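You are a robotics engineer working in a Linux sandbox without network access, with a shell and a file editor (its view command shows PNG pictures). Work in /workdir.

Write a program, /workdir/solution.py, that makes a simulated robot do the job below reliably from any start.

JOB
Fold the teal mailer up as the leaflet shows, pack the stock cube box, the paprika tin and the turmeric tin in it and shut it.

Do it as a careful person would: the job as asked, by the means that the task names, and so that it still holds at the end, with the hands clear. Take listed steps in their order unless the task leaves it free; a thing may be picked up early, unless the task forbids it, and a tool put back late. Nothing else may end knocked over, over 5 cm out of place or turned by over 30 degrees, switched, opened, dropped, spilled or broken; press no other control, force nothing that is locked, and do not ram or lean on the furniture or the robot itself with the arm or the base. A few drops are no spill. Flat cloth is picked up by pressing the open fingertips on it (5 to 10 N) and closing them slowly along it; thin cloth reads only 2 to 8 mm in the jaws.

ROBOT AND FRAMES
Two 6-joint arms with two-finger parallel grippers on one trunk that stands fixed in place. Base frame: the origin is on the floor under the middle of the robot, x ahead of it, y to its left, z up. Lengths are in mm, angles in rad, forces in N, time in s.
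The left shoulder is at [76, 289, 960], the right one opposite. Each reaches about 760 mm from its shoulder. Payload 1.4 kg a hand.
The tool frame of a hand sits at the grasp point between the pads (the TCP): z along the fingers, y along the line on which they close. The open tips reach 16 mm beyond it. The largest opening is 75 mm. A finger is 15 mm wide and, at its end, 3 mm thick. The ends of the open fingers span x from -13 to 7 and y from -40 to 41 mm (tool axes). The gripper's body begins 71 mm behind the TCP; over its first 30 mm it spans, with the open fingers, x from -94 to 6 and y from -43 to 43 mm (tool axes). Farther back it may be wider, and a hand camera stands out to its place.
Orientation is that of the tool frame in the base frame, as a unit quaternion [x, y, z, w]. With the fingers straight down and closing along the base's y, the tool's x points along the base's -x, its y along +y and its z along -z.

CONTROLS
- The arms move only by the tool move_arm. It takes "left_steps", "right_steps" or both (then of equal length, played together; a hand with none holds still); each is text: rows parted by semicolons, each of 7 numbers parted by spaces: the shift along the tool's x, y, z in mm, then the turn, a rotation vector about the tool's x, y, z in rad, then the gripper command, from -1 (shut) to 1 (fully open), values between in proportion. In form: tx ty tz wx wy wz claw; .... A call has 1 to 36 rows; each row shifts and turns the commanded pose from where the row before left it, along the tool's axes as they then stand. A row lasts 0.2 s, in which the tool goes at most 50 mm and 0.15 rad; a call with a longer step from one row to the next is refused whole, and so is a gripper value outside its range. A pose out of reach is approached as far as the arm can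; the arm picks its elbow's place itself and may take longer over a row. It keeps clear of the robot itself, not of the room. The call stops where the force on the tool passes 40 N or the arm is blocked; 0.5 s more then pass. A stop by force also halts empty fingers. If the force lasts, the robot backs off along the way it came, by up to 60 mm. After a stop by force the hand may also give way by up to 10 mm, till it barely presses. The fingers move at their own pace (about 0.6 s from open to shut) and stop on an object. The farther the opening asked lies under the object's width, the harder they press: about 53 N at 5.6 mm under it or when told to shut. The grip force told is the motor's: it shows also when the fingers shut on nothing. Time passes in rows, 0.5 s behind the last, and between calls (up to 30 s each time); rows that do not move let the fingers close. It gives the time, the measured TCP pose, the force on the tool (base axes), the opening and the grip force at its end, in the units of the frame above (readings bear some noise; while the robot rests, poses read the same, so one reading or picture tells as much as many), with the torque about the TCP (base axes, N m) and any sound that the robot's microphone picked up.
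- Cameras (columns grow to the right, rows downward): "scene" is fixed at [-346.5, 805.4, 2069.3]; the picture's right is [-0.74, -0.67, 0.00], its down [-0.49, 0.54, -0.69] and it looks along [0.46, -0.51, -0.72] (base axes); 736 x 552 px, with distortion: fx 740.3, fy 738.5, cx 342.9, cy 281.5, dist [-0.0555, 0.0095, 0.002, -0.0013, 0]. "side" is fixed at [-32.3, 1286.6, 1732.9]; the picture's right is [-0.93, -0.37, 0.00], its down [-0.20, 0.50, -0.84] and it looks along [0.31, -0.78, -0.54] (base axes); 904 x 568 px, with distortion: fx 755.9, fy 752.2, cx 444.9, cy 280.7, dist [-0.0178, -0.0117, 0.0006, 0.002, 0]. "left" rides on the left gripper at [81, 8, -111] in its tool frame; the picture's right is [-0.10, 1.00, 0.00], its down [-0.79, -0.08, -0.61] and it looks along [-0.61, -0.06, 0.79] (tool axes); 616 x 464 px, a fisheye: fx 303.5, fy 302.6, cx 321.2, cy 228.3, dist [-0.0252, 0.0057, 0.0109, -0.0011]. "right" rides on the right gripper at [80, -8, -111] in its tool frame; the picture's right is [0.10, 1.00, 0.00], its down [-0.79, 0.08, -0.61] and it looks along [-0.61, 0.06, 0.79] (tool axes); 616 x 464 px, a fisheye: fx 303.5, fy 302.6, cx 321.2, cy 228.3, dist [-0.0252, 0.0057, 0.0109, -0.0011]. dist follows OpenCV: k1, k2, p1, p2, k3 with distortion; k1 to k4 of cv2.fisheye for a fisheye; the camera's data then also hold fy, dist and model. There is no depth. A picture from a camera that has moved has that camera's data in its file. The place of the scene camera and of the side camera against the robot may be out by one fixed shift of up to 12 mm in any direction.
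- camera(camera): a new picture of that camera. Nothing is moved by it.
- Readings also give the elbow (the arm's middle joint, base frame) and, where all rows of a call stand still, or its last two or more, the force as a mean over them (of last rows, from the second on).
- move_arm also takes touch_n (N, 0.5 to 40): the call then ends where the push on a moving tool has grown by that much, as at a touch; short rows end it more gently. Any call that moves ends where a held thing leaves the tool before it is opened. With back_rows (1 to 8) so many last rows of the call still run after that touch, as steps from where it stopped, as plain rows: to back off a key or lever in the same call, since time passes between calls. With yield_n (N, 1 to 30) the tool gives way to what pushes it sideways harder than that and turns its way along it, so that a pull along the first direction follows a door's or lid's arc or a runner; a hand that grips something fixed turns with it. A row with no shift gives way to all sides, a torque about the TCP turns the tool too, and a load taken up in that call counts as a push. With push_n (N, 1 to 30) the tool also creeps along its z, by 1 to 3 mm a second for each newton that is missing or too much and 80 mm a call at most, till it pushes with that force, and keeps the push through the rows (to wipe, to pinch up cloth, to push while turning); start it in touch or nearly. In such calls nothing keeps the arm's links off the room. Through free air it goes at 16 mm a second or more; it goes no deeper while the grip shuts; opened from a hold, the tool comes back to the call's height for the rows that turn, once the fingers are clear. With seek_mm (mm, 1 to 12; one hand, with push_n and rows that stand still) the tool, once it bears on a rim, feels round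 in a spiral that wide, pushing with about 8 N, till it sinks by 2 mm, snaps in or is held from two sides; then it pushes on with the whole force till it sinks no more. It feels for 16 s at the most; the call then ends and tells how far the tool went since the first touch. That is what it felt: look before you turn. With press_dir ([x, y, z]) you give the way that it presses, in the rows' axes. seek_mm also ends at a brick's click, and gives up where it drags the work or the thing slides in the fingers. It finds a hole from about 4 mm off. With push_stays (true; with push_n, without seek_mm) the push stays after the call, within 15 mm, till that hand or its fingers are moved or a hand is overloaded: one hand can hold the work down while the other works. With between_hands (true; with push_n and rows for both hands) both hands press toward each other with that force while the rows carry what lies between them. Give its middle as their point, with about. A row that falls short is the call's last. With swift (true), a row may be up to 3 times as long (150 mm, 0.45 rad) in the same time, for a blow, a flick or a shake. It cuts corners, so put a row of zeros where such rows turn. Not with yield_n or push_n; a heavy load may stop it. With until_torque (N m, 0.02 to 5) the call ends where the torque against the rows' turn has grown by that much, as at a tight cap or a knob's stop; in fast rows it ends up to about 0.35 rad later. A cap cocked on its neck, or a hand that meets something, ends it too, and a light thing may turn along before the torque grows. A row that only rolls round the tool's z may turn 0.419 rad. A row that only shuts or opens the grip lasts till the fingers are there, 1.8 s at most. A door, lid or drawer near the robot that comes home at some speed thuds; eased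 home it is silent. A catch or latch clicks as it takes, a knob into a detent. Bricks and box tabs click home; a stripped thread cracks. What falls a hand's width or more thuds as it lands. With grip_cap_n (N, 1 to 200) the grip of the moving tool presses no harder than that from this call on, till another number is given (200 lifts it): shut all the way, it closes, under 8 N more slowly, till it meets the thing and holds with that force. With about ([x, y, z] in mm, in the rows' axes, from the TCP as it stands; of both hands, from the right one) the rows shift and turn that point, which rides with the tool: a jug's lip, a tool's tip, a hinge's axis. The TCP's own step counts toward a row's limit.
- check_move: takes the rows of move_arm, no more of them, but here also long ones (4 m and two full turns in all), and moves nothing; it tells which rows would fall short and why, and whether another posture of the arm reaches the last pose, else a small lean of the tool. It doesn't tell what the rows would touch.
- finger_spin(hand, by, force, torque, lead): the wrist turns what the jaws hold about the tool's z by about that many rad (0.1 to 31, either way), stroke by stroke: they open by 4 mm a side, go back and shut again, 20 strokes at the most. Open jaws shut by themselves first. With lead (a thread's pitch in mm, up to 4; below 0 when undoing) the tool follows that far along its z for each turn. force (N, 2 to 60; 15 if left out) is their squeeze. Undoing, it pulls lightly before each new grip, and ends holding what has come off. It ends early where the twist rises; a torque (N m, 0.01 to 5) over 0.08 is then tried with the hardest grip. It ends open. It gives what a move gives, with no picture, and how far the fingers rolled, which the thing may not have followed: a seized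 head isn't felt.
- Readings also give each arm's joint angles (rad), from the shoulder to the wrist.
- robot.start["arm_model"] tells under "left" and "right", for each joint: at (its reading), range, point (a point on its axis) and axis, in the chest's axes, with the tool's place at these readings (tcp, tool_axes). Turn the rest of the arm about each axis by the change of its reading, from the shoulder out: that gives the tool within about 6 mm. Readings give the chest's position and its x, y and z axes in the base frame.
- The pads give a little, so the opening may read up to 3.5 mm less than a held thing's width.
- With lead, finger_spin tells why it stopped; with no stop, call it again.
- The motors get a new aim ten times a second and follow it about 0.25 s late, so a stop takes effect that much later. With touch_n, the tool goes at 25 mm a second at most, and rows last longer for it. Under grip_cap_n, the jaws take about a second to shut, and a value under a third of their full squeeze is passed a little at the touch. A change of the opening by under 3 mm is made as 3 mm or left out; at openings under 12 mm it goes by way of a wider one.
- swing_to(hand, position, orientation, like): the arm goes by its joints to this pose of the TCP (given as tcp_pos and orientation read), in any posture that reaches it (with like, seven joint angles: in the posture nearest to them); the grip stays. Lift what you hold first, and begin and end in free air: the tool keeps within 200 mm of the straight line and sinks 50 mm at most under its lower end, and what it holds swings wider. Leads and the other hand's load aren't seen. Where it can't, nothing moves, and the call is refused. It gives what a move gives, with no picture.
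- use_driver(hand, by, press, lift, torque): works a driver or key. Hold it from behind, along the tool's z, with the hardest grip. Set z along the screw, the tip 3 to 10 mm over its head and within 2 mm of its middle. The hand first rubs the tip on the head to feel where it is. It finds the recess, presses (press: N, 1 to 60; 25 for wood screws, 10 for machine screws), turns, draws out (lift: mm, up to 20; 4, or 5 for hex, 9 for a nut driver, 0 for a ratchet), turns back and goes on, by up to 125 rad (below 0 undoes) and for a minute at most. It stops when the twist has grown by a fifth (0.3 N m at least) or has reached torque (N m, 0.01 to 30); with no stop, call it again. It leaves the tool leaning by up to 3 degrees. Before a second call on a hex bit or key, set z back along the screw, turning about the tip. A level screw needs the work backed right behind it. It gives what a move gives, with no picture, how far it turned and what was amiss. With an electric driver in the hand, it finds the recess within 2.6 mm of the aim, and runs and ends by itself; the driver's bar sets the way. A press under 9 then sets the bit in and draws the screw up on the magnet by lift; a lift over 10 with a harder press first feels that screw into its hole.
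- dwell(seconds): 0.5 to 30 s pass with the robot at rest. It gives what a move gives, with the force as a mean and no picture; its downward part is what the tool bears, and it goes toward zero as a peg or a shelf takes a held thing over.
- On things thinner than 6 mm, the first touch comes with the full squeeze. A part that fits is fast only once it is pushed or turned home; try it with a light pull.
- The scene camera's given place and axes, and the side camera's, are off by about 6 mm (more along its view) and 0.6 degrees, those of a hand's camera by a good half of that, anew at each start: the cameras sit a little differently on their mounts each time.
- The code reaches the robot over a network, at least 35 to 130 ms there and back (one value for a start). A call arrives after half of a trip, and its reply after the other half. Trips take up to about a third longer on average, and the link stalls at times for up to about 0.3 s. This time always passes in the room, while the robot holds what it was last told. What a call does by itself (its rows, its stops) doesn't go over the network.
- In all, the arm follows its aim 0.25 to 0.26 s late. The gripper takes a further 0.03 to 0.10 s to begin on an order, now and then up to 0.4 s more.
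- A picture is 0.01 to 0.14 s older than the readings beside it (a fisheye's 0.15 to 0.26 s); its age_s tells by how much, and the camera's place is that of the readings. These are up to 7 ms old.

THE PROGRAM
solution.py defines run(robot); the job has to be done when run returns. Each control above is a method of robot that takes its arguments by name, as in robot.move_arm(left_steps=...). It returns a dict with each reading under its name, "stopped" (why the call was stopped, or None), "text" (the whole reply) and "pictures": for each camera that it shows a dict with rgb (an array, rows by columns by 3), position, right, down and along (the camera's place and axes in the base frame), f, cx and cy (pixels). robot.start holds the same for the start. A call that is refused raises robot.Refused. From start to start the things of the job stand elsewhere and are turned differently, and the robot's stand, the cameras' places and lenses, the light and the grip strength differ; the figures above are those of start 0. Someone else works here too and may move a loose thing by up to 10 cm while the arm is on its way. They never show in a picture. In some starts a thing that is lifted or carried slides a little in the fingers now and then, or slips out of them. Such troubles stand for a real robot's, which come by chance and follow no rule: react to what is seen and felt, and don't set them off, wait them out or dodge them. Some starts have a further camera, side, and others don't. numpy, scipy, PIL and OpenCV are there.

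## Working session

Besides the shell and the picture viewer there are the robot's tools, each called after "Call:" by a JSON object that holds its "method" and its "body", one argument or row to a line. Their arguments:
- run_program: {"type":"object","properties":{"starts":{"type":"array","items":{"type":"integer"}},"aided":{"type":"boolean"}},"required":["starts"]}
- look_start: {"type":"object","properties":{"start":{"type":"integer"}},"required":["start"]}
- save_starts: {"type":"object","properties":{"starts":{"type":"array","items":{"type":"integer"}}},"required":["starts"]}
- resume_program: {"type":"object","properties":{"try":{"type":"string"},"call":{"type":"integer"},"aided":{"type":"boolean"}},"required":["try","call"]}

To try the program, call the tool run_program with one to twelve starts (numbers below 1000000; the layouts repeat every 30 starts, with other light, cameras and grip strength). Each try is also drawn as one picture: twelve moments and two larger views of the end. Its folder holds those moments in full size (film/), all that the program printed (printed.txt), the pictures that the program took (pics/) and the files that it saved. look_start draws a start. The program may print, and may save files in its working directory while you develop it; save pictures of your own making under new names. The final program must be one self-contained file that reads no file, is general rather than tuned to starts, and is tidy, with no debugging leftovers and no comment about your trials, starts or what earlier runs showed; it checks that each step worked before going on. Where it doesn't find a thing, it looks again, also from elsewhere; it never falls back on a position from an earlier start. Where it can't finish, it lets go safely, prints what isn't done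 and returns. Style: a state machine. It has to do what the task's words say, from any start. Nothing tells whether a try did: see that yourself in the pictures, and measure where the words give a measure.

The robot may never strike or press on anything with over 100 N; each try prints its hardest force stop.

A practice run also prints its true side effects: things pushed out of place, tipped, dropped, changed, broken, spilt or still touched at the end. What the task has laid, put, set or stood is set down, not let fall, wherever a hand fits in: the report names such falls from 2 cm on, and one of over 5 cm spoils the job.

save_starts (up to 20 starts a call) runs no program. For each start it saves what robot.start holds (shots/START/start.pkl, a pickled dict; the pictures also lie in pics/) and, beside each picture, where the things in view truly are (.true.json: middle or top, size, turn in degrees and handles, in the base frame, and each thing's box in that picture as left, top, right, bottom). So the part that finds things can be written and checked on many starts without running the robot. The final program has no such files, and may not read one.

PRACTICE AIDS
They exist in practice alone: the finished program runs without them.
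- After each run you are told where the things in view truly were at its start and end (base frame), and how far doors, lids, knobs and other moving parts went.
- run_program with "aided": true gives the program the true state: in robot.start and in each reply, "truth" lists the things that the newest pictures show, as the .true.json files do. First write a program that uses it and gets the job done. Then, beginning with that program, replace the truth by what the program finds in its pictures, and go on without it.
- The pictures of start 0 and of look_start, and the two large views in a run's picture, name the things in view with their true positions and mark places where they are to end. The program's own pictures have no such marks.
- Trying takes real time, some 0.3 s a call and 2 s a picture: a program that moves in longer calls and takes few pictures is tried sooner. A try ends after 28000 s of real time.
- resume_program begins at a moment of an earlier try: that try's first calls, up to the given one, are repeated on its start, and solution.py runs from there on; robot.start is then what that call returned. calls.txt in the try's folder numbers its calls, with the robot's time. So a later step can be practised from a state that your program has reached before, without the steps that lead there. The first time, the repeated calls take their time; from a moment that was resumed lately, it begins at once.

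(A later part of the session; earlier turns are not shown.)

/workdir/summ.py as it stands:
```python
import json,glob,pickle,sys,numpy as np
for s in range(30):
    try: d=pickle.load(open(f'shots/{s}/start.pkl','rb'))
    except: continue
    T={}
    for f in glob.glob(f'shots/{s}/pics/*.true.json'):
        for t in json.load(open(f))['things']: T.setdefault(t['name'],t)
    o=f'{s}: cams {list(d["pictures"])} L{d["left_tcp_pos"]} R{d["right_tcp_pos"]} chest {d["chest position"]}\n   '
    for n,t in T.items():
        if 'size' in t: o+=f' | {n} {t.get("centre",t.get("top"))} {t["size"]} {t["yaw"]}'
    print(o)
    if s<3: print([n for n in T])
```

View /tmp/a.png

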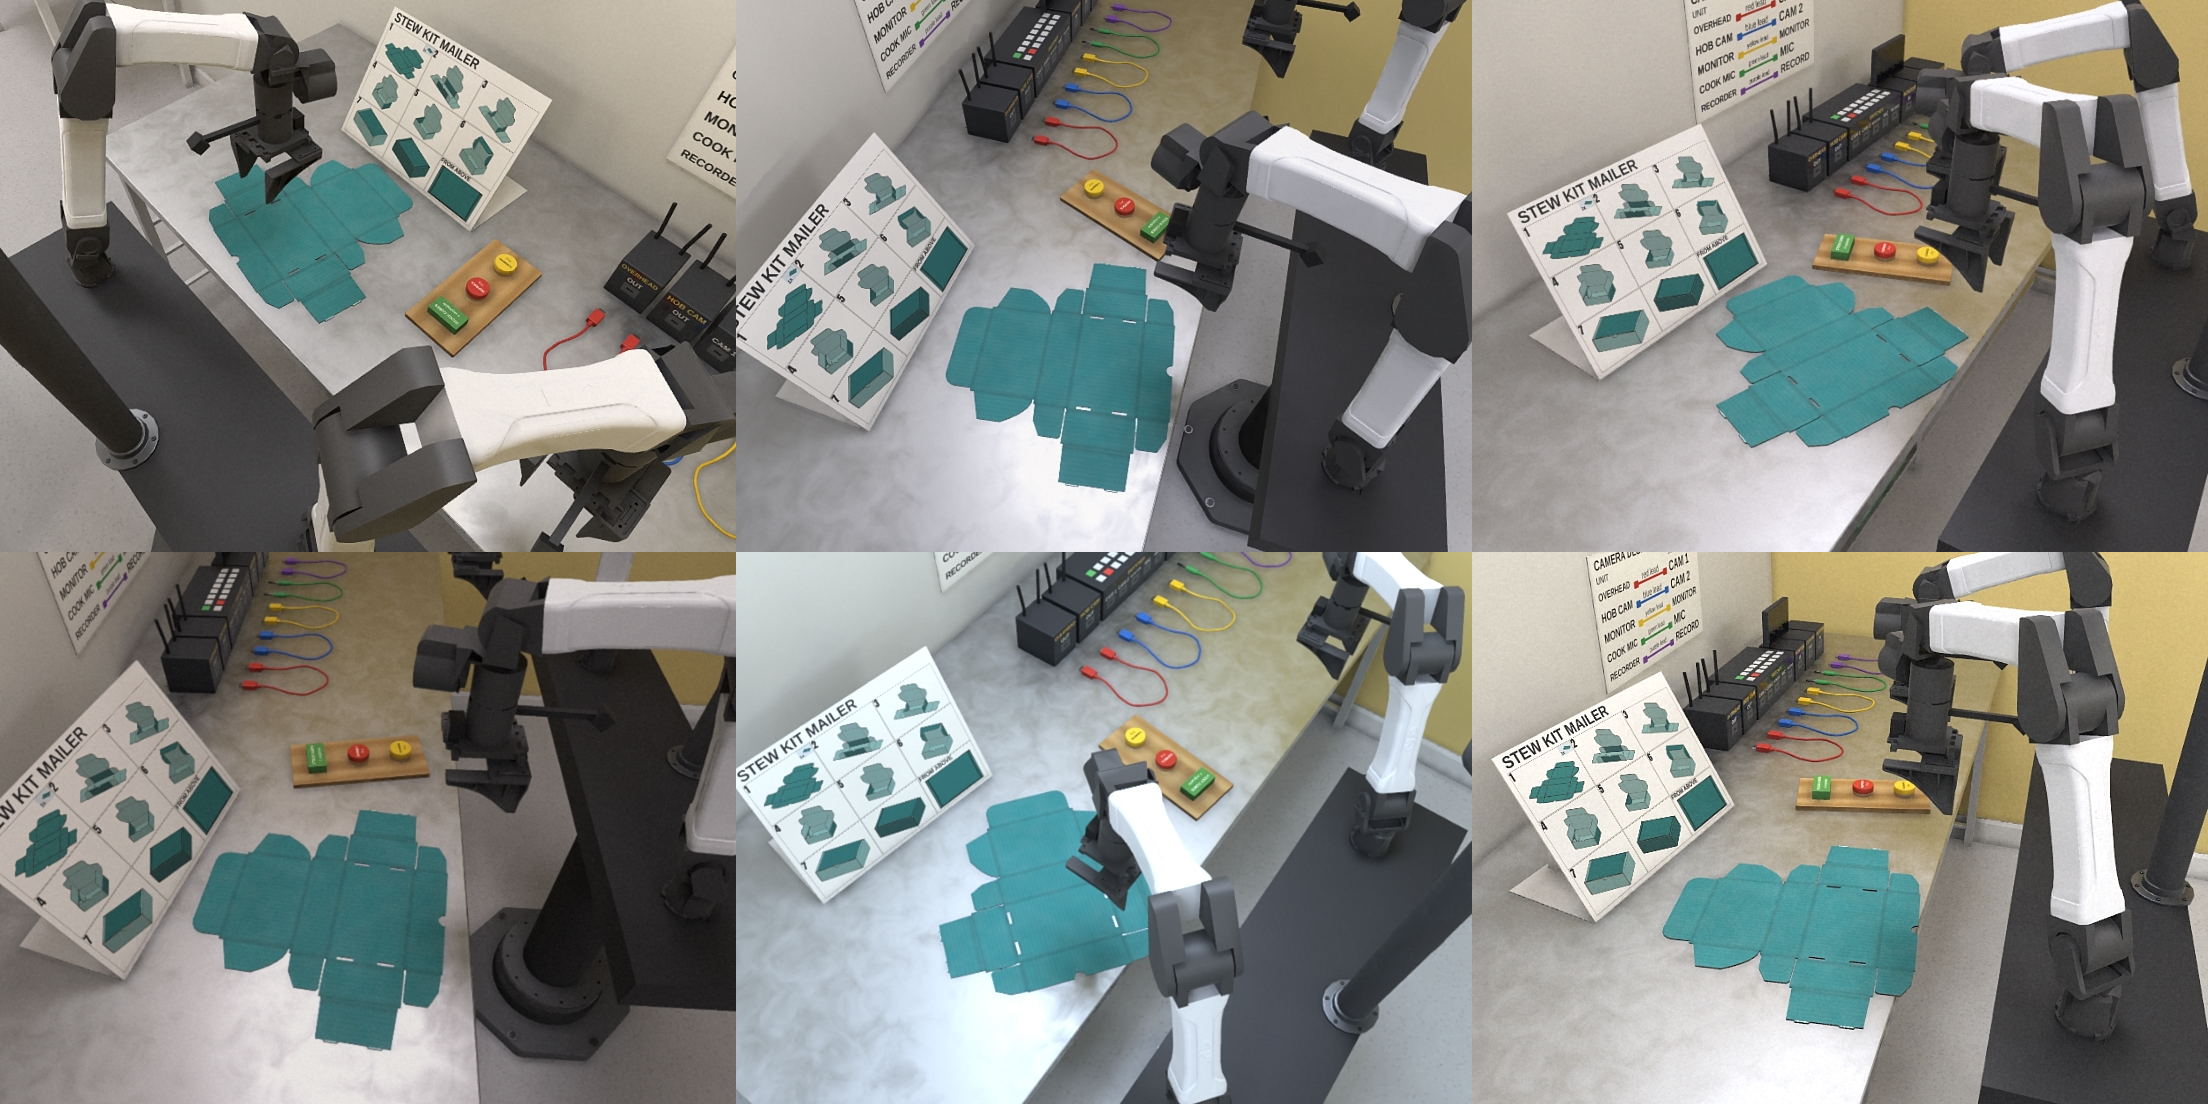

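Call:
{"method": "save_starts", "body": {
  "starts": [20,21,22,23,24,25,26,27,28,29]
}}

```text
shots/20: start.pkl, pics/000_scene.true.json, pics/000_right.true.json, pics/000_left.true.json, pics/000_side.true.json
shots/21: start.pkl, pics/000_scene.true.json, pics/000_right.true.json, pics/000_left.true.json, pics/000_side.true.json
shots/22: start.pkl, pics/000_scene.true.json, pics/000_right.true.json, pics/000_left.true.json, pics/000_side.true.json
shots/23: start.pkl, pics/000_scene.true.json, pics/000_right.true.json, pics/000_left.true.json, pics/000_side.true.json
shots/24: start.pkl, pics/000_scene.true.json, pics/000_right.true.json, pics/000_left.true.json, pics/000_side.true.json
shots/25: start.pkl, pics/000_scene.true.json, pics/000_right.true.json, pics/000_left.true.json, pics/000_side.true.json
shots/26: start.pkl, pics/000_scene.true.json, pics/000_right.true.json, pics/000_left.true.json, pics/000_side.true.json
shots/27: start.pkl, pics/000_scene.true.json, pics/000_right.true.json, pics/000_left.true.json, pics/000_side.true.json
shots/28: start.pkl, pics/000_scene.true.json, pics/000_right.true.json, pics/000_left.true.json, pics/000_side.true.json
shots/29: start.pkl, pics/000_scene.true.json, pics/000_right.true.json, pics/000_left.true.json, pics/000_side.true.json
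```

```bash
cd /workdir; python3 summ.py | tail -20 | cut -c1-420; cat > parts.py <<'E'
import json,glob,pickle,sys,numpy as np,collections
P=collections.defaultdict(list)
for s in range(30):
    T={}
    for f in glob.glob(f'shots/{s}/pics/*.true.json'):
        for t in json.load(open(f))['things']: T.setdefault(t['name'],t)
    m=T['teal mailer']; 
    # frame: u toward lid, v to the left
    a=np.radians(m['yaw']+90)
    R=np.array([[np.cos(a),-np.sin(a),0],[np.sin(a),np.cos(a),0],[0,0,1]])
    c=np.array(m['centre'])
    for n,t in T.items():
        if 'mailer' not in n: 
            P[n].append(np.array(t['centre']+t['size'])); continue
        r=[]
        for k in('centre','top','pivot'):
            if k in t: r+=list((np.array(t[k])-c)@R)
        if 'axis' in t: r+=list(np.array(t['axis'])@R)
        if 'handles' in t:
            for h in t['handles']: r+=list((np.array(h)-c)@R)
        if 'shut_open' in t: r+=t['shut_open']
        P[n].append(np.array(r))
np.set_printoptions(precision=1,suppress=True,linewidth=200)
for n,v in P.items():
    print(n,len(v),np.mean(v,0), 'sd',np.std(v,0).max().round(1))
E
python3 parts.py
python3 -c "
from PIL import Image
import json
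for s in range(30):
    j=json.load(open(f'shots/{s}/pics/000_scene.json'));k=json.load(open(f'shots/{s}/pics/000_side.json'))
    print(s,j['position'],Image.open(f'shots/{s}/pics/000_scene.png').size,j['f'],k['position'],k['f'],Image.open(f'shots/{s}/pics/000_side.png').size,Image.open(f'shots/{s}/pics/000_left.png').size)
im=Image.open('shots/1/pics/000_scene.png');print(im.size)
"
```

```text
20: cams ['scene', 'right', 'left', 'side'] L[255.9, 91.9, 1005.1] R[262.9, -461.0, 972.6] chest [0.0, 0.2, 959.9]
    | teal mailer [403.0, 194.0, 741.0] [196.0, 118.0, 3.0] -43.0 | stock cube box [586.0, -135.0, 762.0] [68.0, 36.0, 20.0] -51.0 | teal mailer inside [405.0, 197.0, 743.0] [152.0, 91.0] -43.0 | paprika tin [520.0, -188.0, 762.0] [44.0, 44.0, 20.0] -51.0 | turmeric tin [454.0, -241.0, 762.0] [44.0, 44.0, 20.0] -51.0
21: cams ['scene', 'right', 'left', 'side'] L[300.0, 148.1, 979.7] R[266.1, -460.0, 975.2] chest [0.1, 0.1, 959.8]
    | teal mailer [476.0, 171.0, 741.0] [196.0, 118.0, 3.0] -129.0 | stock cube box [455.0, -136.0, 762.0] [68.0, 36.0, 20.0] 81.0 | teal mailer inside [479.0, 169.0, 743.0] [152.0, 91.0] -129.0 | paprika tin [539.0, -150.0, 762.0] [44.0, 44.0, 20.0] 81.0 | turmeric tin [623.0, -163.0, 762.0] [44.0, 44.0, 20.0] 81.0
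22: cams ['scene', 'right', 'left', 'side'] L[266.1, 54.0, 975.0] R[295.1, -261.1, 985.2] chest [-0.0, 0.0, 960.0]
    | teal mailer [338.0, 110.0, 741.0] [196.0, 118.0, 3.0] -130.0 | stock cube box [369.0, -221.0, 762.0] [68.0, 36.0, 20.0] 17.0 | teal mailer inside [341.0, 107.0, 743.0] [152.0, 91.0] -130.0 | paprika tin [393.0, -302.0, 762.0] [44.0, 44.0, 20.0] 17.0 | turmeric tin [418.0, -384.0, 762.0] [44.0, 44.0, 20.0] 17.0 | goods board [393.0, -302.0, 746.0] [120.0, 270.0, 12.0] 17.0
23: cams ['scene', 'right', 'left', 'side'] L[312.5, 114.2, 953.8] R[288.2, -167.7, 994.0] chest [-0.0, 0.2, 959.8]
    | teal mailer [450.0, 177.0, 741.0] [196.0, 118.0, 3.0] -105.0 | stock cube box [676.0, -198.0, 762.0] [68.0, 36.0, 20.0] -68.0 | teal mailer inside [454.0, 176.0, 743.0] [152.0, 91.0] -105.0 | paprika tin [597.0, -229.0, 762.0] [44.0, 44.0, 20.0] -68.0 | turmeric tin [518.0, -261.0, 762.0] [44.0, 44.0, 20.0] -68.0
24: cams ['scene', 'right', 'left', 'side'] L[271.9, 32.7, 953.9] R[321.4, -294.8, 1005.9] chest [0.0, -0.0, 960.0]
    | teal mailer [378.0, 61.0, 741.0] [196.0, 118.0, 3.0] -107.0 | stock cube box [519.0, -301.0, 762.0] [68.0, 36.0, 20.0] -104.0 | teal mailer inside [382.0, 60.0, 743.0] [152.0, 91.0] -107.0 | paprika tin [437.0, -281.0, 762.0] [44.0, 44.0, 20.0] -104.0 | turmeric tin [354.0, -260.0, 762.0] [44.0, 44.0, 20.0] -104.0 | goods board [437.0, -281.0, 746.0] [120.0, 270.0, 12.0] -104.0
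25: cams ['scene', 'right', 'left', 'side'] L[321.1, 86.4, 953.9] R[230.0, -507.3, 1024.3] chest [-0.1, 0.0, 960.0]
    | teal mailer [436.0, 65.0, 741.0] [196.0, 118.0, 3.0] -93.0 | stock cube box [579.0, -290.0, 762.0] [68.0, 36.0, 20.0] -110.0 | teal mailer inside [440.0, 65.0, 743.0] [152.0, 91.0] -93.0 | paprika tin [499.0, -260.0, 762.0] [44.0, 44.0, 20.0] -110.0 | turmeric tin [420.0, -231.0, 762.0] [44.0, 44.0, 20.0] -110.0
26: cams ['scene', 'right', 'left', 'side'] L[273.5, -14.0, 954.4] R[294.0, -328.2, 1009.9] chest [0.0, 0.1, 960.2]
    | teal mailer [318.0, -35.0, 741.0] [196.0, 118.0, 3.0] -96.0 | stock cube box [397.0, -356.0, 762.0] [68.0, 36.0, 20.0] 123.0 | teal mailer inside [322.0, -35.0, 743.0] [152.0, 91.0] -96.0 | paprika tin [468.0, -310.0, 762.0] [44.0, 44.0, 20.0] 123.0 | turmeric tin [539.0, -264.0, 762.0] [44.0, 44.0, 20.0] 123.0
27: cams ['scene', 'right', 'left', 'side'] L[313.7, 118.4, 985.4] R[247.4, -479.7, 1008.8] chest [0.1, -0.0, 959.9]
    | teal mailer [413.0, 109.0, 741.0] [196.0, 118.0, 3.0] -114.0 | stock cube box [658.0, -141.0, 762.0] [68.0, 36.0, 20.0] -47.0 | teal mailer inside [417.0, 107.0, 743.0] [152.0, 91.0] -114.0 | paprika tin [596.0, -198.0, 762.0] [44.0, 44.0, 20.0] -47.0 | turmeric tin [533.0, -256.0, 762.0] [44.0, 44.0, 20.0] -47.0
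28: cams ['scene', 'right', 'left', 'side'] L[301.7, 142.9, 977.1] R[273.5, -450.6, 951.1] chest [0.1, -0.1, 960.2]
    | teal mailer [333.0, 170.0, 741.0] [196.0, 118.0, 3.0] -85.0 | stock cube box [508.0, -29.0, 762.0] [68.0, 36.0, 20.0] -1.0 | teal mailer inside [337.0, 170.0, 743.0] [152.0, 91.0] -85.0 | paprika tin [507.0, -114.0, 762.0] [44.0, 44.0, 20.0] -1.0 | turmeric tin [506.0, -199.0, 762.0] [44.0, 44.0, 20.0] -1.0
29: cams ['scene', 'right', 'left', 'side'] L[260.4, 78.5, 1000.5] R[257.9, -470.8, 1008.9] chest [-0.1, -0.0, 960.2]
    | teal mailer [464.0, 185.0, 741.0] [196.0, 118.0, 3.0] -98.0 | stock cube box [367.0, -220.0, 762.0] [68.0, 36.0, 20.0] 95.0 | teal mailer inside [468.0, 184.0, 743.0] [152.0, 91.0] -98.0 | paprika tin [451.0, -213.0, 762.0] [44.0, 44.0, 20.0] 95.0 | turmeric tin [536.0, -206.0, 762.0] [44.0, 44.0, 20.0] 95.0 | goods board [451.0, -213.0, 746.0] [120.0, 270.0, 12.0] 95.0
0 [-346.5, 805.4, 2069.3] (736, 552) 740.3 [-32.3, 1286.6, 1732.9] 755.9 (904, 568) (616, 464)
1 [4.9, -391.9, 1628.6] (736, 552) 551.5 [39.6, 432.2, 1628.7] 576.2 (904, 568) (616, 464)
2 [353.0, 621.1, 1610.1] (736, 552) 535.3 [118.6, -553.7, 1610.6] 533.3 (904, 568) (616, 464)
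3 [12.1, 926.4, 1570.4] (736, 552) 740.3 [-348.0, 1584.9, 2067.0] 755.9 (904, 568) (616, 464)
4 [506.2, 775.3, 1526.9] (736, 552) 568.5 [-395.2, -964.6, 1946.5] 755.9 (904, 568) (616, 464)
5 [78.6, 553.3, 1982.9] (736, 552) 740.3 [366.3, 697.3, 1424.2] 614.6 (904, 568) (616, 464)
6 [166.8, 979.3, 1500.6] (736, 552) 740.3 [-58.5, 1733.7, 1936.6] 755.9 (904, 568) (616, 464)
7 [322.4, 529.5, 1513.9] (736, 552) 538.3 [-91.0, 719.0, 2199.2] 755.9 (904, 568) (616, 464)
8 [186.9, 741.5, 1466.7] (736, 552) 636.4 [-552.3, -846.8, 1915.7] 755.9 (904, 568) (616, 464)
9 [251.4, -581.1, 1616.4] (736, 552) 740.3 [295.9, 649.2, 1513.5] 573.5 (904, 568) (616, 464)
10 [341.7, 442.4, 1661.1] (736, 552) 519.5 [445.9, -939.4, 1379.1] 755.9 (904, 568) (616, 464)
11 [386.5, 637.1, 1452.3] (736, 552) 557.3 [341.0, 1248.8, 1883.7] 755.9 (904, 568) (616, 464)
12 [-374.7, 783.3, 2063.8] (736, 552) 740.3 [916.9, -564.7, 1473.8] 680.2 (904, 568) (616, 464)
13 [137.4, -1022.5, 2277.2] (736, 552) 740.3 [246.7, -579.0, 1682.4] 524.9 (904, 568) (616, 464)
14 [-138.3, 554.7, 1875.0] (736, 552) 740.3 [794.0, -521.3, 1512.5] 707.5 (904, 568) (616, 464)
15 [363.9, 575.3, 1661.2] (736, 552) 537.5 [191.4, -461.8, 1662.9] 755.9 (904, 568) (616, 464)
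16 [382.0, 605.8, 1644.9] (736, 552) 552.6 [669.1, -539.2, 1670.9] 755.9 (904, 568) (616, 464)
17 [280.9, 592.6, 1334.9] (736, 552) 576.5 [74.1, 1204.3, 1716.3] 755.9 (904, 568) (616, 464)
18 [113.3, 1010.4, 1691.7] (736, 552) 740.3 [872.2, -467.5, 1475.4] 710.9 (904, 568) (616, 464)
19 [-443.8, 910.9, 2029.1] (736, 552) 740.3 [720.6, -621.5, 1428.5] 672.7 (904, 568) (616, 464)
20 [124.3, 762.7, 1360.0] (736, 552) 575.2 [-52.6, 1220.1, 1970.9] 755.9 (904, 568) (616, 464)
21 [272.4, 655.3, 1474.3] (736, 552) 585.6 [100.1, -897.2, 1768.6] 755.9 (904, 568) (616, 464)
22 [1.2, 596.2, 1878.0] (736, 552) 740.3 [752.6, -669.7, 1412.6] 649.9 (904, 568) (616, 464)
23 [266.3, 1318.0, 1836.3] (736, 552) 740.3 [410.8, 618.0, 1520.3] 519.7 (904, 568) (616, 464)
24 [65.8, 1336.0, 1711.4] (736, 552) 740.3 [235.6, 705.8, 1342.0] 638.8 (904, 568) (616, 464)
25 [233.7, 846.3, 1705.5] (736, 552) 740.3 [791.0, 427.7, 1595.3] 554.8 (904, 568) (616, 464)
26 [276.8, 601.7, 1498.6] (736, 552) 635.5 [797.6, -379.2, 1651.0] 665.9 (904, 568) (616, 464)
27 [272.7, -656.1, 1567.9] (736, 552) 740.3 [74.7, 699.1, 1820.8] 755.9 (904, 568) (616, 464)
28 [236.7, 719.1, 1548.6] (736, 552) 571.9 [29.8, -541.6, 1657.8] 572.1 (904, 568) (616, 464)
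29 [365.9, -567.2, 1675.1] (736, 552) 730.4 [908.1, 277.6, 1674.6] 537.9 (904, 568) (616, 464)
(736, 552)Traceback (most recent call last):
  File "/workdir/parts.py", line 14, in <module>
    P[n].append(np.array(t['centre']+t['size'])); continue
                                     ~^^^^^^^^
KeyError: 'size'
```

```bash
cd /workdir; sed -i "s/P\[n\].append(np.array(t\['centre'\]+t\['size'\])); continue/P[n].append(np.array(t['centre']+t.get('size',[0,0,0]))); continue/" parts.py; python3 parts.py
cat > rect.py <<'E'
import sys,json,numpy as np,cv2
from PIL import Image
# crop the leaflet from several views
ims=[]
for s,c,box in [(1,'scene',(330,0,560,240)),(4,'scene',(0,100,250,440)),(3,'scene',(30,110,290,390))]:
    im=Image.open(f'shots/{s}/pics/000_{c}.png').crop(box)
    ims.append(im.resize((im.width*3,im.height*3),Image.LANCZOS))
W=Image.new('RGB',(sum(i.width for i in ims),max(i.height for i in ims)))
x=0
for i in ims: W.paste(i,(x,0));x+=i.width
W.save('/tmp/a.png')
E
python3 rect.py
```

```text
teal mailer 30 [0. 0. 0.] sd 0.0
stock cube box 30 [ 536.4 -193.8  762.    68.    36.    20. ] sd 101.8
teal mailer inside 30 [4. 0. 2.] sd 0.4
paprika tin 30 [ 511.8 -209.6  762.    44.    44.    20. ] sd 75.9
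turmeric tin 30 [ 487.2 -225.6  762.    44.    44.    20. ] sd 88.2
teal mailer front wall 30 [-87.7  -0.    0.  -58.9   0.    0.   -0.    1.    0.   90.    0. ] sd 0.5
teal mailer right front ear 30 [ -86.7 -121.1    0.   -88.8  -95.     0.    -1.    -0.     0.   -82.8 -141.9    0.    90.     0. ] sd 0.7
teal mailer right outer wall 30 [  -0.  -127.6    0.    -0.   -98.2    0.    -1.    -0.     0.    90.     0. ] sd 0.7
teal mailer left front ear 29 [-86.6 121.1   0.  -88.7  94.9   0.    1.    0.    0.  -82.6 141.9   0.   90.    0. ] sd 0.8
teal mailer right wall top 30 [  -0.1 -159.9    0.    -0.  -156.3    0.    -1.    -0.     0.    90.     0. ] sd 0.9
teal mailer right inner wall 26 [  -0.1 -191.7    0.    -0.  -163.2    0.    -1.    -0.     0.     0.  -212.5    0.    90.     0. ] sd 1.1
teal mailer left outer wall 30 [  0.1 127.4   0.    0.1  98.3   0.    1.    0.    0.   90.    0. ] sd 0.7
teal mailer back wall 30 [88.2 -0.2  0.  59.2 -0.   0.   0.  -1.   0.  90.   0. ] sd 0.6
teal mailer right back ear 26 [  86.7 -121.2    0.    88.7  -95.1    0.    -1.    -0.     0.    82.7 -142.1    0.    90.     0. ] sd 0.8
teal mailer left wall top 24 [  0.2 159.9   0.    0.2 156.3   0.    1.    0.    0.   90.    0. ] sd 0.9
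teal mailer left back ear 13 [ 86.9 121.1   0.   88.8  95.1   0.    1.   -0.    0.   82.9 141.8   0.   90.    0. ] sd 0.8
teal mailer left inner wall 9 [ -0.3 191.6   0.   -0.2 163.    0.    1.    0.    0.   -0.2 212.4   0.   90.    0. ] sd 0.8
goods board 11 [ 452.8 -242.6  746.   120.   270.    12. ] sd 53.0
teal mailer right lid wing 6 [ 175.7 -107.8    0.   172.6  -86.7    0.    -1.    -0.     0.   188.3 -127.6    0.    90.     0. ] sd 1.0
teal mailer lid 3 [174.6  -0.1   0.  116.9  -0.1   0.    0.   -1.    0.   90.    0. ] sd 0.6
red lead 2 [ 581. -410.  743.    0.    0.    0.] sd 50.0
blue lead 1 [ 556. -460.  743.    0.    0.    0.] sd 0.0
```

View /tmp/a.png

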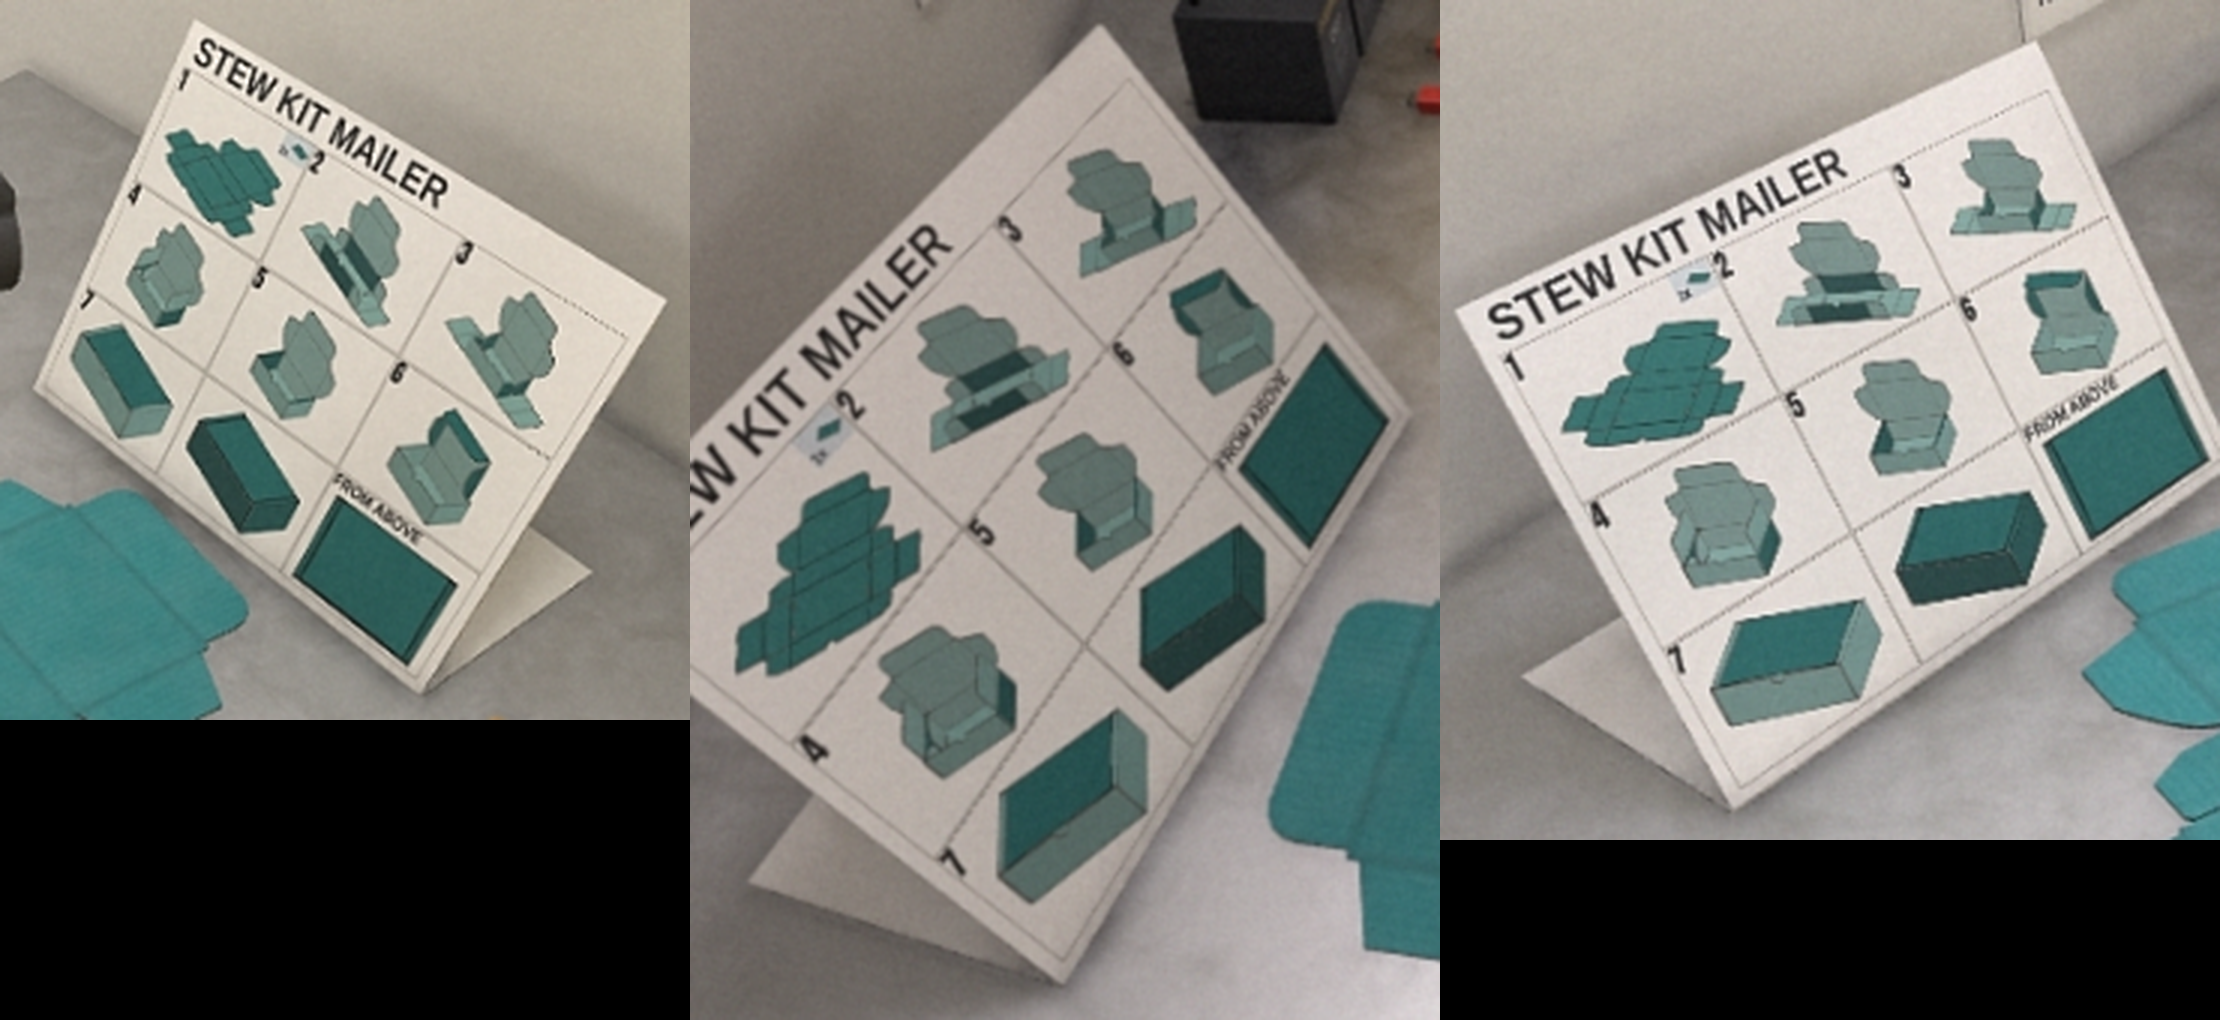

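```bash
cd /workdir; cat > solution.py <<'E'
import numpy as np, time, os
from scipy.spatial.transform import Rotation as Rot
def show(tag,r):
    print(tag, r['stopped'], list(r['pictures']), r['time_s'], r['left_tcp_pos'], r['left_orientation'], r['left_ft_force'], r['right_tcp_pos'], r['right_orientation'], r['right_ft_force'], 'truth' in r)
def run(robot):
    print(os.getcwd(), os.listdir('.'), os.path.exists('/workdir/parts.py'))
    print([a for a in dir(robot) if not a.startswith('_')])
    print(robot.start.get('truth'))
    t=time.time()
    r=robot.move_arm(left_steps='0 0 0 0 0 0 1'); show('still',r); print(time.time()-t); print(r['text']); print(r.keys())
    for i in range(3):
        t=time.time(); r=robot.move_arm(left_steps='0 0 0 0 0 0 1'); show('still',r); print(time.time()-t)
    for i in range(3):
        t=time.time(); r=robot.move_arm(left_steps='0 0 -10 0 0 0 1'); show('up',r); print(time.time()-t)
    for i in range(3):
        t=time.time(); r=robot.move_arm(left_steps='0 0 10 0 0 0 1'); show('down',r); print(time.time()-t)
    for i in range(6):
        t=time.time(); r=robot.move_arm(left_steps='0 2 0 0 0 0 1'); show('y2',r); print(time.time()-t)
    t=time.time(); r=robot.dwell(seconds=0.5); show('dwell',r); print(time.time()-t)
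    t=time.time(); r=robot.camera(camera='left'); print(r['text'], r.keys()); print(time.time()-t)
    t=time.time(); r=robot.check_move(left_steps='-300 0 0 0 0 0 1;-300 0 0 0 0 0 1'); print(r['text'], r.keys()); print(time.time()-t)
    r=robot.move_arm(left_steps=';'.join(['-25 0 0 0 0 0 1']*8)); show('fw',r)
    r=robot.camera(camera='left')
    r=robot.move_arm(left_steps=';'.join(['0 0 0 0 -0.1 0 1']*3)); show('tilt',r)
    r=robot.camera(camera='left')
    r=robot.camera(camera='side')
    print(r.get('truth'))
E
```

```text
(no output)
```

Call:
{"method": "run_program", "body": {
  "starts": [4],
  "aided": true
}}

```text
start 4: the program ran to its end; ended at 16 s after 24 calls; force stops 0; side effects: none; picture: runs/003_start4/film.png
truly, at the start (base frame, mm): teal mailer middle [502.0, 274.0, 741.0], turned -95.0 degrees; stock cube box middle [631.0, -65.0, 762.0], turned -79.0 degrees; teal mailer inside top [506.0, 274.0, 743.0], turned -95.0 degrees; paprika tin middle [548.0, -81.0, 762.0], turned -79.0 degrees; turmeric tin middle [464.0, -98.0, 762.0], turned -79.0 degrees; teal mailer right front ear middle [406.0, 160.0, 741.0], turned to -0.0 degrees (shut 90.0, open 0.0); teal mailer front wall middle [415.0, 281.0, 741.0], turned to 0.0 degrees (shut 90.0, open 0.0); teal mailer right outer wall middle [492.0, 147.0, 741.0], turned to -0.0 degrees (shut 90.0, open 0.0); teal mailer right wall top middle [489.0, 115.0, 741.0], turned to 0.0 degrees (shut 90.0, open 0.0); teal mailer right inner wall middle [486.0, 83.0, 741.0], turned to 0.0 degrees (shut 90.0, open 0.0); teal mailer left front ear middle [426.0, 402.0, 741.0], turned to -0.0 degrees (shut 90.0, open 0.0); teal mailer right back ear middle [578.0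, 146.0, 741.0], turned to 0.0 degrees (shut 90.0, open 0.0); teal mailer left outer wall middle [512.0, 401.0, 741.0], turned to -0.0 degrees (shut 90.0, open 0.0); teal mailer back wall middle [590.0, 267.0, 741.0], turned to -0.0 degrees (shut 90.0, open 0.0); teal mailer left wall top middle [515.0, 433.0, 741.0], turned to 0.0 degrees (shut 90.0, open 0.0); teal mailer left inner wall middle [518.0, 465.0, 741.0], turned to 0.0 degrees (shut 90.0, open 0.0)
truly, at the end (base frame, mm): teal mailer middle [502.0, 274.0, 741.0], turned -95.0 degrees; stock cube box middle [631.0, -65.0, 762.0], turned -79.0 degrees; teal mailer inside top [506.0, 274.0, 743.0], turned -95.0 degrees; paprika tin middle [548.0, -81.0, 762.0], turned -79.0 degrees; turmeric tin middle [464.0, -98.0, 762.0], turned -79.0 degrees; teal mailer front wall middle [415.0, 281.0, 741.0], turned to 0.0 degrees (shut 90.0, open 0.0); teal mailer right front ear middle [406.0, 160.0, 741.0], turned to -0.0 degrees (shut 90.0, open 0.0); teal mailer right outer wall middle [492.0, 147.0, 741.0], turned to -0.0 degrees (shut 90.0, open 0.0); teal mailer right wall top middle [489.0, 115.0, 741.0], turned to 0.0 degrees (shut 90.0, open 0.0); teal mailer right inner wall middle [486.0, 83.0, 741.0], turned to 0.0 degrees (shut 90.0, open 0.0); teal mailer back wall middle [590.0, 267.0, 741.0], turned to -0.0 degrees (shut 90.0, open 0.0); teal mailer right back ear middle [578.0, 146.0, 741.0], turned to 0.0 degrees (shut 90.0, open 0.0); teal mailer left front ear middle [426.0, 402.0, 741.0], turned to -0.0 degrees (shut 90.0, open 0.0); teal mailer left outer wall middle [512.0, 401.0, 741.0], turned to -0.0 degrees (shut 90.0, open 0.0); teal mailer left wall top middle [515.0, 433.0, 741.0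], turned to 0.0 degrees (shut 90.0, open 0.0); teal mailer left back ear middle [598.0, 387.0, 741.0], turned to 0.0 degrees (shut 90.0, open 0.0)
truly, parts that move: teal mailer right front ear turns from 90 (shut) to 0 (open) degrees: -0 at the start, -0 to -0 on the way, -0 at the end; teal mailer front wall turns from 90 (shut) to 0 (open) degrees: 0 at the start, 0 to 0 on the way, 0 at the end; teal mailer right outer wall turns from 90 (shut) to 0 (open) degrees: -0 at the start, -0 to -0 on the way, -0 at the end; teal mailer right wall top turns from 90 (shut) to 0 (open) degrees: 0 at the start, 0 to 0 on the way, 0 at the end; teal mailer right inner wall turns from 90 (shut) to 0 (open) degrees: 0 at the start, 0 to 0 on the way, 0 at the end; teal mailer left front ear turns from 90 (shut) to 0 (open) degrees: -0 at the start, -0 to -0 on the way, -0 at the end; teal mailer right back ear turns from 90 (shut) to 0 (open) degrees: 0 at the start, 0 to 0 on the way, 0 at the end; teal mailer left outer wall turns from 90 (shut) to 0 (open) degrees: -0 at the start, -0 to -0 on the way, -0 at the end
re': [548.0, -81.0, 762.0], 'size': [44.0, 44.0, 20.0], 'yaw': -79.0, 'tilt': 0, 'foot_top_z': [752.0, 772.0]}, {'name': 'turmeric tin', 'centre': [464.0, -98.0, 762.0], 'size': [44.0, 44.0, 20.0], 'yaw': -79.0, 'tilt': 0, 'foot_top_z': [752.0, 772.0]}, {'name': 'teal mailer front wall', 'centre': [415.0, 281.0, 741.0], 'moves': 'turns', 'axis': [0.08, 1.0, 0.0], 'pivot': [443.0, 279.0, 741.0], 'now': 0.0, 'shut_open': [90.0, 0.0]}, {'name': 'teal mailer right front ear', 'centre': [406.0, 160.0, 741.0], 'handles': [[408.0, 139.0, 741.0]], 'moves': 'turns', 'axis': [-1.0, 0.08, 0.0], 'pivot': [406.0, 187.0, 741.0], 'now': -0.0, 'shut_open': [90.0, 0.0]}, {'name':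 'teal mailer right outer wall', 'centre': [492.0, 147.0, 741.0], 'moves': 'turns', 'axis': [-1.0, 0.08, 0.0], 'pivot': [494.0, 176.0, 741.0], 'now': -0.0, 'shut_open': [90.0, 0.0]}, {'name': 'teal mailer right wall top', 'centre': [489.0, 115.0, 741.0], 'moves': 'turns', 'axis': [-1.0, 0.08, 0.0], 'pivot': [489.0, 118.0, 741.0], 'now': 0.0, 'shut_open': [90.0, 0.0]}, {'name': 'teal mailer right inner wall', 'centre': [486.0, 83.0, 741.0], 'handles': [[485.0, 62.0, 741.0]], 'moves': 'turns', 'axis': [-1.0, 0.08, 0.0], 'pivot': [489.0, 111.0, 741.0], 'now': 0.0, 'shut_open': [90.0, 0.0]}, {'name': 'teal mailer back wall', 'centre': [590.0, 267.0, 741.0], 'moves': 'turns', 'axis': [-0.08, -1.0, 0.0], 'pivot': [561.0, 269.0, 741.0], 'now': -0.0, 'shut_open': [90.0, 0.0]}, {'name': 'teal mailer right back ear', 'centre': [578.0, 146.0, 741.0], 'handles': [[573.0, 126.0, 741.0]], 'moves': 'turns', 'axis': [-1.0, 0.08, 0.0], 'pivot': [583.0, 172.0, 741.0], 'now': 0.0, 'shut_open': [90.0, 0.0]}, {'name': 'teal mailer left front ear', 'centre': [426.0, 402.0, 741.0], 'handles': [[431.0, 422.0, 741.0]], 'moves': 'turns', 'axis': [1.0, -0.08, 0.0], 'pivot': [421.0, 376.0, 741.0], 'now': -0.0, 'shut_open': [90.0, 0.0]}, {'name': 'teal mailer left outer wall', 'centre': [512.0, 401.0, 741.0], 'moves': 'turns', 'axis': [1.0, -0.08, 0.0], 'pivot': [510.0, 372.0, 741.0], 'now': -0.0, 'shut_open': [90.0, 0.0]}, {'name': 'teal mailer left wall top', 'centre': [515.0, 433.0, 741.0], 'moves': 'turns', 'axis': [1.0, -0.08, 0.0], 'pivot': [515.0, 430.0, 741.0], 'now': 0.0, 'shut_open': [90.0, 0.0]}, {'name': 'teal mailer left back ear', 'centre': [598.0, 387.0, 741.0], 'handles': [[596.0, 408.0, 741.0]], 'moves': 'turns', 'axis': [1.0, -0.08, 0.0], 'pivot': [598.0, 361.0, 741.0], 'now': 0.0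, 'shut_open': [90.0, 0.0]}]
```

```bash
cd /workdir; ls -R runs | head -50; cut -c1-400 runs/003_start4/printed.txt; cat runs/003_start4/calls.txt | head -30
```

```text
runs:
003_start4

runs/003_start4:
calls.txt
film
film.png
pics
printed.txt
solution.py

runs/003_start4/film:
00_0s.png
01_0s.png
02_5s.png
03_5s.png
04_5s.png
05_11s.png
06_11s.png
07_16s.png
08_16s.png
09_16s.png
10_16s.png
11_16s.png

runs/003_start4/pics:
000_left.json
000_left.png
000_right.json
000_right.png
000_scene.json
000_scene.png
000_side.json
000_side.png
020_left.json
020_left.png
023_left.json
023_left.png
026_left.json
026_left.png
027_side.json
027_side.png
/workdir/runs/003_start4 ['.link', 'solution.py', 'printed.txt', 'pics'] True
['Refused', 'start']
[{'name': 'teal mailer', 'centre': [502.0, 274.0, 741.0], 'size': [196.0, 118.0, 3.0], 'yaw': -95.0, 'tilt': 0, 'foot_top_z': [740.0, 743.0]}, {'name': 'stock cube box', 'centre': [631.0, -65.0, 762.0], 'size': [68.0, 36.0, 20.0], 'yaw': -79.0, 'tilt': 0, 'foot_top_z': [752.0, 772.0]}, {'name': 'teal mailer inside', 'top': [506.0, 274.0, 743.0], 'size': [152.0, 91.0], 'yaw': -95.0}, {'name': 'papr
still None [] 0.8 [331.1, 214.2, 987.9] [0.0, 1.0, -0.004, 0.001] [-0.3, 0.4, 1.0] [289.3, -425.7, 952.3] [0.003, 1.0, -0.005, -0.003] [0.4, -0.3, 0.5] True
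1.07486891746521
time_s: 0.8
left_tcp_pos: [331.1, 214.2, 987.9]
left_orientation: [0.0, 1.0, -0.004, 0.001]
left_ft_force: [-0.3, 0.4, 1.0]
left_mean force: [-0.14, 0.12, 0.02]
left_ft_torque: [-0.01, -0.03, -0.01]
left_gripper_width: 74.9
left_grasp_force: 0.1
left_joint angles: [0.262, 0.206, 0.0, 1.567, 1.367, 1.562, 0.262]
left_elbow: [130.9, 281.1, 1217.8]
right_tcp_pos: [289.3, -425.7, 952.3]
right_orientation: [0.003, 1.0, -0.005, -0.003]
right_ft_force: [0.4, -0.3, 0.5]
right_mean force: [0.09, -0.14, -0.1]
right_ft_torque: [0.02, 0.01, 0.0]
right_gripper_width: 74.9
right_grasp_force: 0.0
right_joint angles: [-0.426, 0.117, 0.0, 1.813, 1.213, 1.583, -0.421]
right_elbow: [106.0, -321.1, 1222.1]
left joints allow a turn about the tool's z of: [2.443, -1.745]
chest position: [-0.1, 0.1, 960.0]
chest axes: [[1.0, 0.0, 0.0], [0.0, 1.0, 0.0], [0.0, 0.0, 1.0]]
dict_keys(['stopped', 'text', 'time_s', 'left_tcp_pos', 'left_orientation', 'left_ft_force', 'left_mean force', 'left_ft_torque', 'left_gripper_width', 'left_grasp_force', 'left_joint angles', 'left_elbow', 'right_tcp_pos', 'right_orientation', 'right_ft_force', 'right_mean force', 'right_ft_torque', 'right_gripper_width', 'right_grasp_force', 'right_joint angles', 'right_elbow', "left joints allo
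still None [] 1.6 [331.1, 214.2, 987.9] [0.0, 1.0, -0.004, 0.001] [0.4, 0.4, 0.2] [289.3, -425.7, 952.3] [0.003, 1.0, -0.005, -0.003] [0.2, -0.2, 0.5] True
0.9165835380554199
still None [] 2.3 [331.1, 214.2, 987.9] [0.0, 1.0, -0.004, 0.001] [-0.1, 0.7, 0.0] [289.3, -425.7, 952.3] [0.003, 1.0, -0.005, -0.003] [0.0, -0.1, 0.0] True
1.0935444831848145
still None [] 3.1 [331.1, 214.2, 987.9] [0.0, 1.0, -0.004, 0.001] [0.8, -0.8, 0.0] [289.3, -425.7, 952.3] [0.003, 1.0, -0.005, -0.003] [0.3, -0.1, 0.9] True
1.1124298572540283
up None [] 3.9 [329.8, 214.0, 995.6] [0.001, 1.0, -0.003, -0.001] [-0.8, 1.2, -1.3] [289.3, -425.7, 952.3] [0.003, 1.0, -0.005, -0.003] [0.8, -0.5, -0.1] True
1.0659115314483643
up None [] 4.6 [329.2, 214.3, 1005.7] [0.001, 1.0, -0.004, -0.001] [-5.6, 2.5, -3.3] [289.3, -425.7, 952.3] [0.003, 1.0, -0.005, -0.003] [-0.1, 0.5, -0.1] True
1.0379374027252197
up None [] 5.4 [329.2, 215.3, 1017.7] [0.0, 1.0, -0.004, 0.002] [-4.0, 1.2, -3.0] [289.3, -425.7, 952.3] [0.003, 1.0, -0.005, -0.003] [-0.1, 0.2, 0.2] True
1.1848928928375244
down None [] 6.2 [330.5, 214.6, 1009.1] [0.0, 1.0, -0.005, 0.003] [4.4, -1.7, 3.0] [289.3, -425.7, 952.3] [0.003, 1.0, -0.005, -0.003] [-0.3, 0.2, 0.9] True
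1.8253798484802246
down None [] 6.9 [330.5, 215.0, 998.6] [0.0, 1.0, -0.004, 0.0] [2.9, -0.1, 1.3] [289.3, -425.7, 952.3] [0.003, 1.0, -0.005, -0.003] [0.2, 0.8, -0.8] True
1.174861192703247
down None [] 7.7 [331.3, 213.9, 989.8] [0.0, 1.0, -0.004, 0.001] [-1.1, 0.1, 0.7] [289.3, -425.7, 952.3] [0.003, 1.0, -0.005, -0.003] [-0.4, 0.2, 0.3] True
1.1709494590759277
y2 None [] 8.5 [331.5, 215.1, 989.7] [0.0, 1.0, -0.004, 0.001] [1.7, -0.3, 0.8] [289.3, -425.7, 952.3] [0.003, 1.0, -0.005, -0.003] [0.2, 0.6, 0.0] True
1.2682523727416992
y2 None [] 9.2 [331.7, 216.8, 989.8] [-0.001, 1.0, -0.004, 0.001] [0.0, -1.1, 0.9] [289.3, -425.7, 952.3] [0.003, 1.0, -0.005, -0.003] [-0.3, 0.7, -0.4] True
0.9361467361450195
y2 None [] 10.0 [332.2, 218.4, 989.3] [-0.001, 1.0, -0.004, 0.0] [1.7, -1.9, 1.5] [289.3, -425.7, 952.3] [0.003, 1.0, -0.005, -0.003] [1.6, 0.1, 0.4] True
0.9623279571533203
y2 None [] 10.8 [332.0, 221.4, 988.1] [-0.001, 1.0, -0.004, -0.001] [0.1, -1.9, -0.6] [289.3, -425.7, 952.3] [0.003, 1.0, -0.005, -0.003] [0.3, 0.0, 0.4] True
0.9925563335418701
y2 None [] 11.5 [332.0, 223.0, 987.6] [-0.001, 1.0, -0.004, -0.002] [4.7, -2.1, 1.8] [289.3, -425.7, 952.3] [0.003, 1.0, -0.005, -0.003] [0.7, -0.3, -0.2] True
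1.6928863525390625
y2 None [] 12.3 [331.8, 224.3, 987.5] [0.0, 1.0, -0.004, -0.003] [2.6, -1.9, 1.9] [289.3, -425.7, 952.3] [0.003, 1.0, -0.005, -0.003] [0.0, 0.4, 0.2] True
0.8743362426757812
dwell None [] 13.3 [331.7, 224.3, 987.5] [-0.001, 1.0, -0.004, -0.003] [4.2, -0.9, 2.2] [289.3, -425.7, 952.3] [0.003, 1.0, -0.005, -0.003] [0.1, -0.2, -0.2] True
1.0259079933166504
taken dict_keys(['stopped', 'text', 'taken', 'truth', 'pictures'])
1.5740883350372314
left hand would fall short: row 1, 2 (row 1: joint 4 at its end (1 is at the shoulder); short by 203.0 mm and 0.0 rad; no clear posture reaches the last pose from here) dict_keys(['stopped', 'text', 'left hand would fall short', 'truth', 'pictures'])
0.35277509689331055
fw None [] 15.0 [430.2, 224.2, 988.8] [-0.001, 1.0, -0.004, 0.004] [-6.1, 0.2, -2.6] [289.3, -425.7, 952.3] [0.003, 1.0, -0.005, -0.003] [-0.6, -0.6, -0.2] True
tilt None [] 16.3 [432.6, 226.8, 985.6] [0.001, 0.989, -0.005, 0.149] [6.7, -1.0, 2.4] [289.3, -425.7, 952.3] [0.003, 1.0, -0.005, -0.003] [0.6, -1.1, 0.0] True
[{'name': 'teal mailer', 'centre': [502.0, 274.0, 741.0], 'size': [196.0, 118.0, 3.0], 'yaw': -95.0, 'tilt': 0, 'foot_top_z': [740.0, 743.0]}, {'name': 'stock cube box', 'centre': [631.0, -65.0, 762.0], 'size': [68.0, 36.0, 20.0], 'yaw': -79.0, 'tilt': 0, 'foot_top_z': [752.0, 772.0]}, {'name': 'teal mailer inside', 'top': [506.0, 274.0, 743.0], 'size': [152.0, 91.0], 'yaw': -95.0}, {'name': 'papr
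1 0.8 s move_arm
2 1.6 s move_arm
3 2.3 s move_arm
4 3.1 s move_arm
5 3.9 s move_arm
6 4.6 s move_arm
7 5.4 s move_arm
8 6.2 s move_arm
9 6.9 s move_arm
10 7.7 s move_arm
11 8.5 s move_arm
12 9.2 s move_arm
13 10.0 s move_arm
14 10.8 s move_arm
15 11.5 s move_arm
16 12.3 s move_arm
17 13.3 s dwell
18 13.4 s camera
19 13.5 s check_move
20 15.0 s move_arm
21 15.1 s camera
22 16.3 s move_arm
23 16.3 s camera
24 16.4 s camera
```

```bash
cd /workdir; cat > mont.py <<'E'
import sys
from PIL import Image
# usage: mont.py out cols scale files...
out,cols,sc=sys.argv[1],int(sys.argv[2]),float(sys.argv[3])
ims=[Image.open(f).convert('RGB') for f in sys.argv[4:]]
ims=[i.resize((int(i.width*sc),int(i.height*sc)),Image.LANCZOS) for i in ims]
w=max(i.width for i in ims);h=max(i.height for i in ims)
W=Image.new('RGB',(w*min(cols,len(ims)),h*((len(ims)+cols-1)//cols)))
for k,i in enumerate(ims): W.paste(i,(k%cols*w,k//cols*h))
W.save(out)
E
python3 mont.py /tmp/a.png 2 1.3 runs/003_start4/pics/020_left.png runs/003_start4/pics/026_left.png; python3 -c "
from PIL import Image
print(Image.open('/workdir/runs/003_start4/film.png').size, Image.open('/workdir/runs/003_start4/film/05_11s.png').size)"; python3 -m pip list 2>/dev/null; ls $(python3 -c "import numpy,os;print(os.path.dirname(os.path.dirname(numpy.__file__)))"); which gcc g++ cc
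```

```text
(1280, 1000) (640, 400)
OpenGL
PIL
__pycache__
absl
absl_py-2.2.2.dist-info
etils
etils-1.12.0.dist-info
fsspec
fsspec-2024.12.0.dist-info
glfw
glfw-2.10.0.dist-info
importlib_resources
importlib_resources-6.4.4.dist-info
mujoco
mujoco-3.10.0.dist-info
mujoco.libs
numpy
numpy-2.3.5.dist-info
numpy.libs
pillow-12.3.0.dist-info
pillow.libs
pyopengl-3.1.10.dist-info
scipy
scipy-1.16.1.dist-info
scipy.libs
typing_extensions-4.15.0.dist-info
typing_extensions.py
zipp
zipp-3.21.0.dist-infowhich: no gcc in (/usr/local/sbin:/usr/local/bin:/usr/sbin:/usr/bin:/sbin:/bin)
which: no g++ in (/usr/local/sbin:/usr/local/bin:/usr/sbin:/usr/bin:/sbin:/bin)
which: no cc in (/usr/local/sbin:/usr/local/bin:/usr/sbin:/usr/bin:/sbin:/bin)
```

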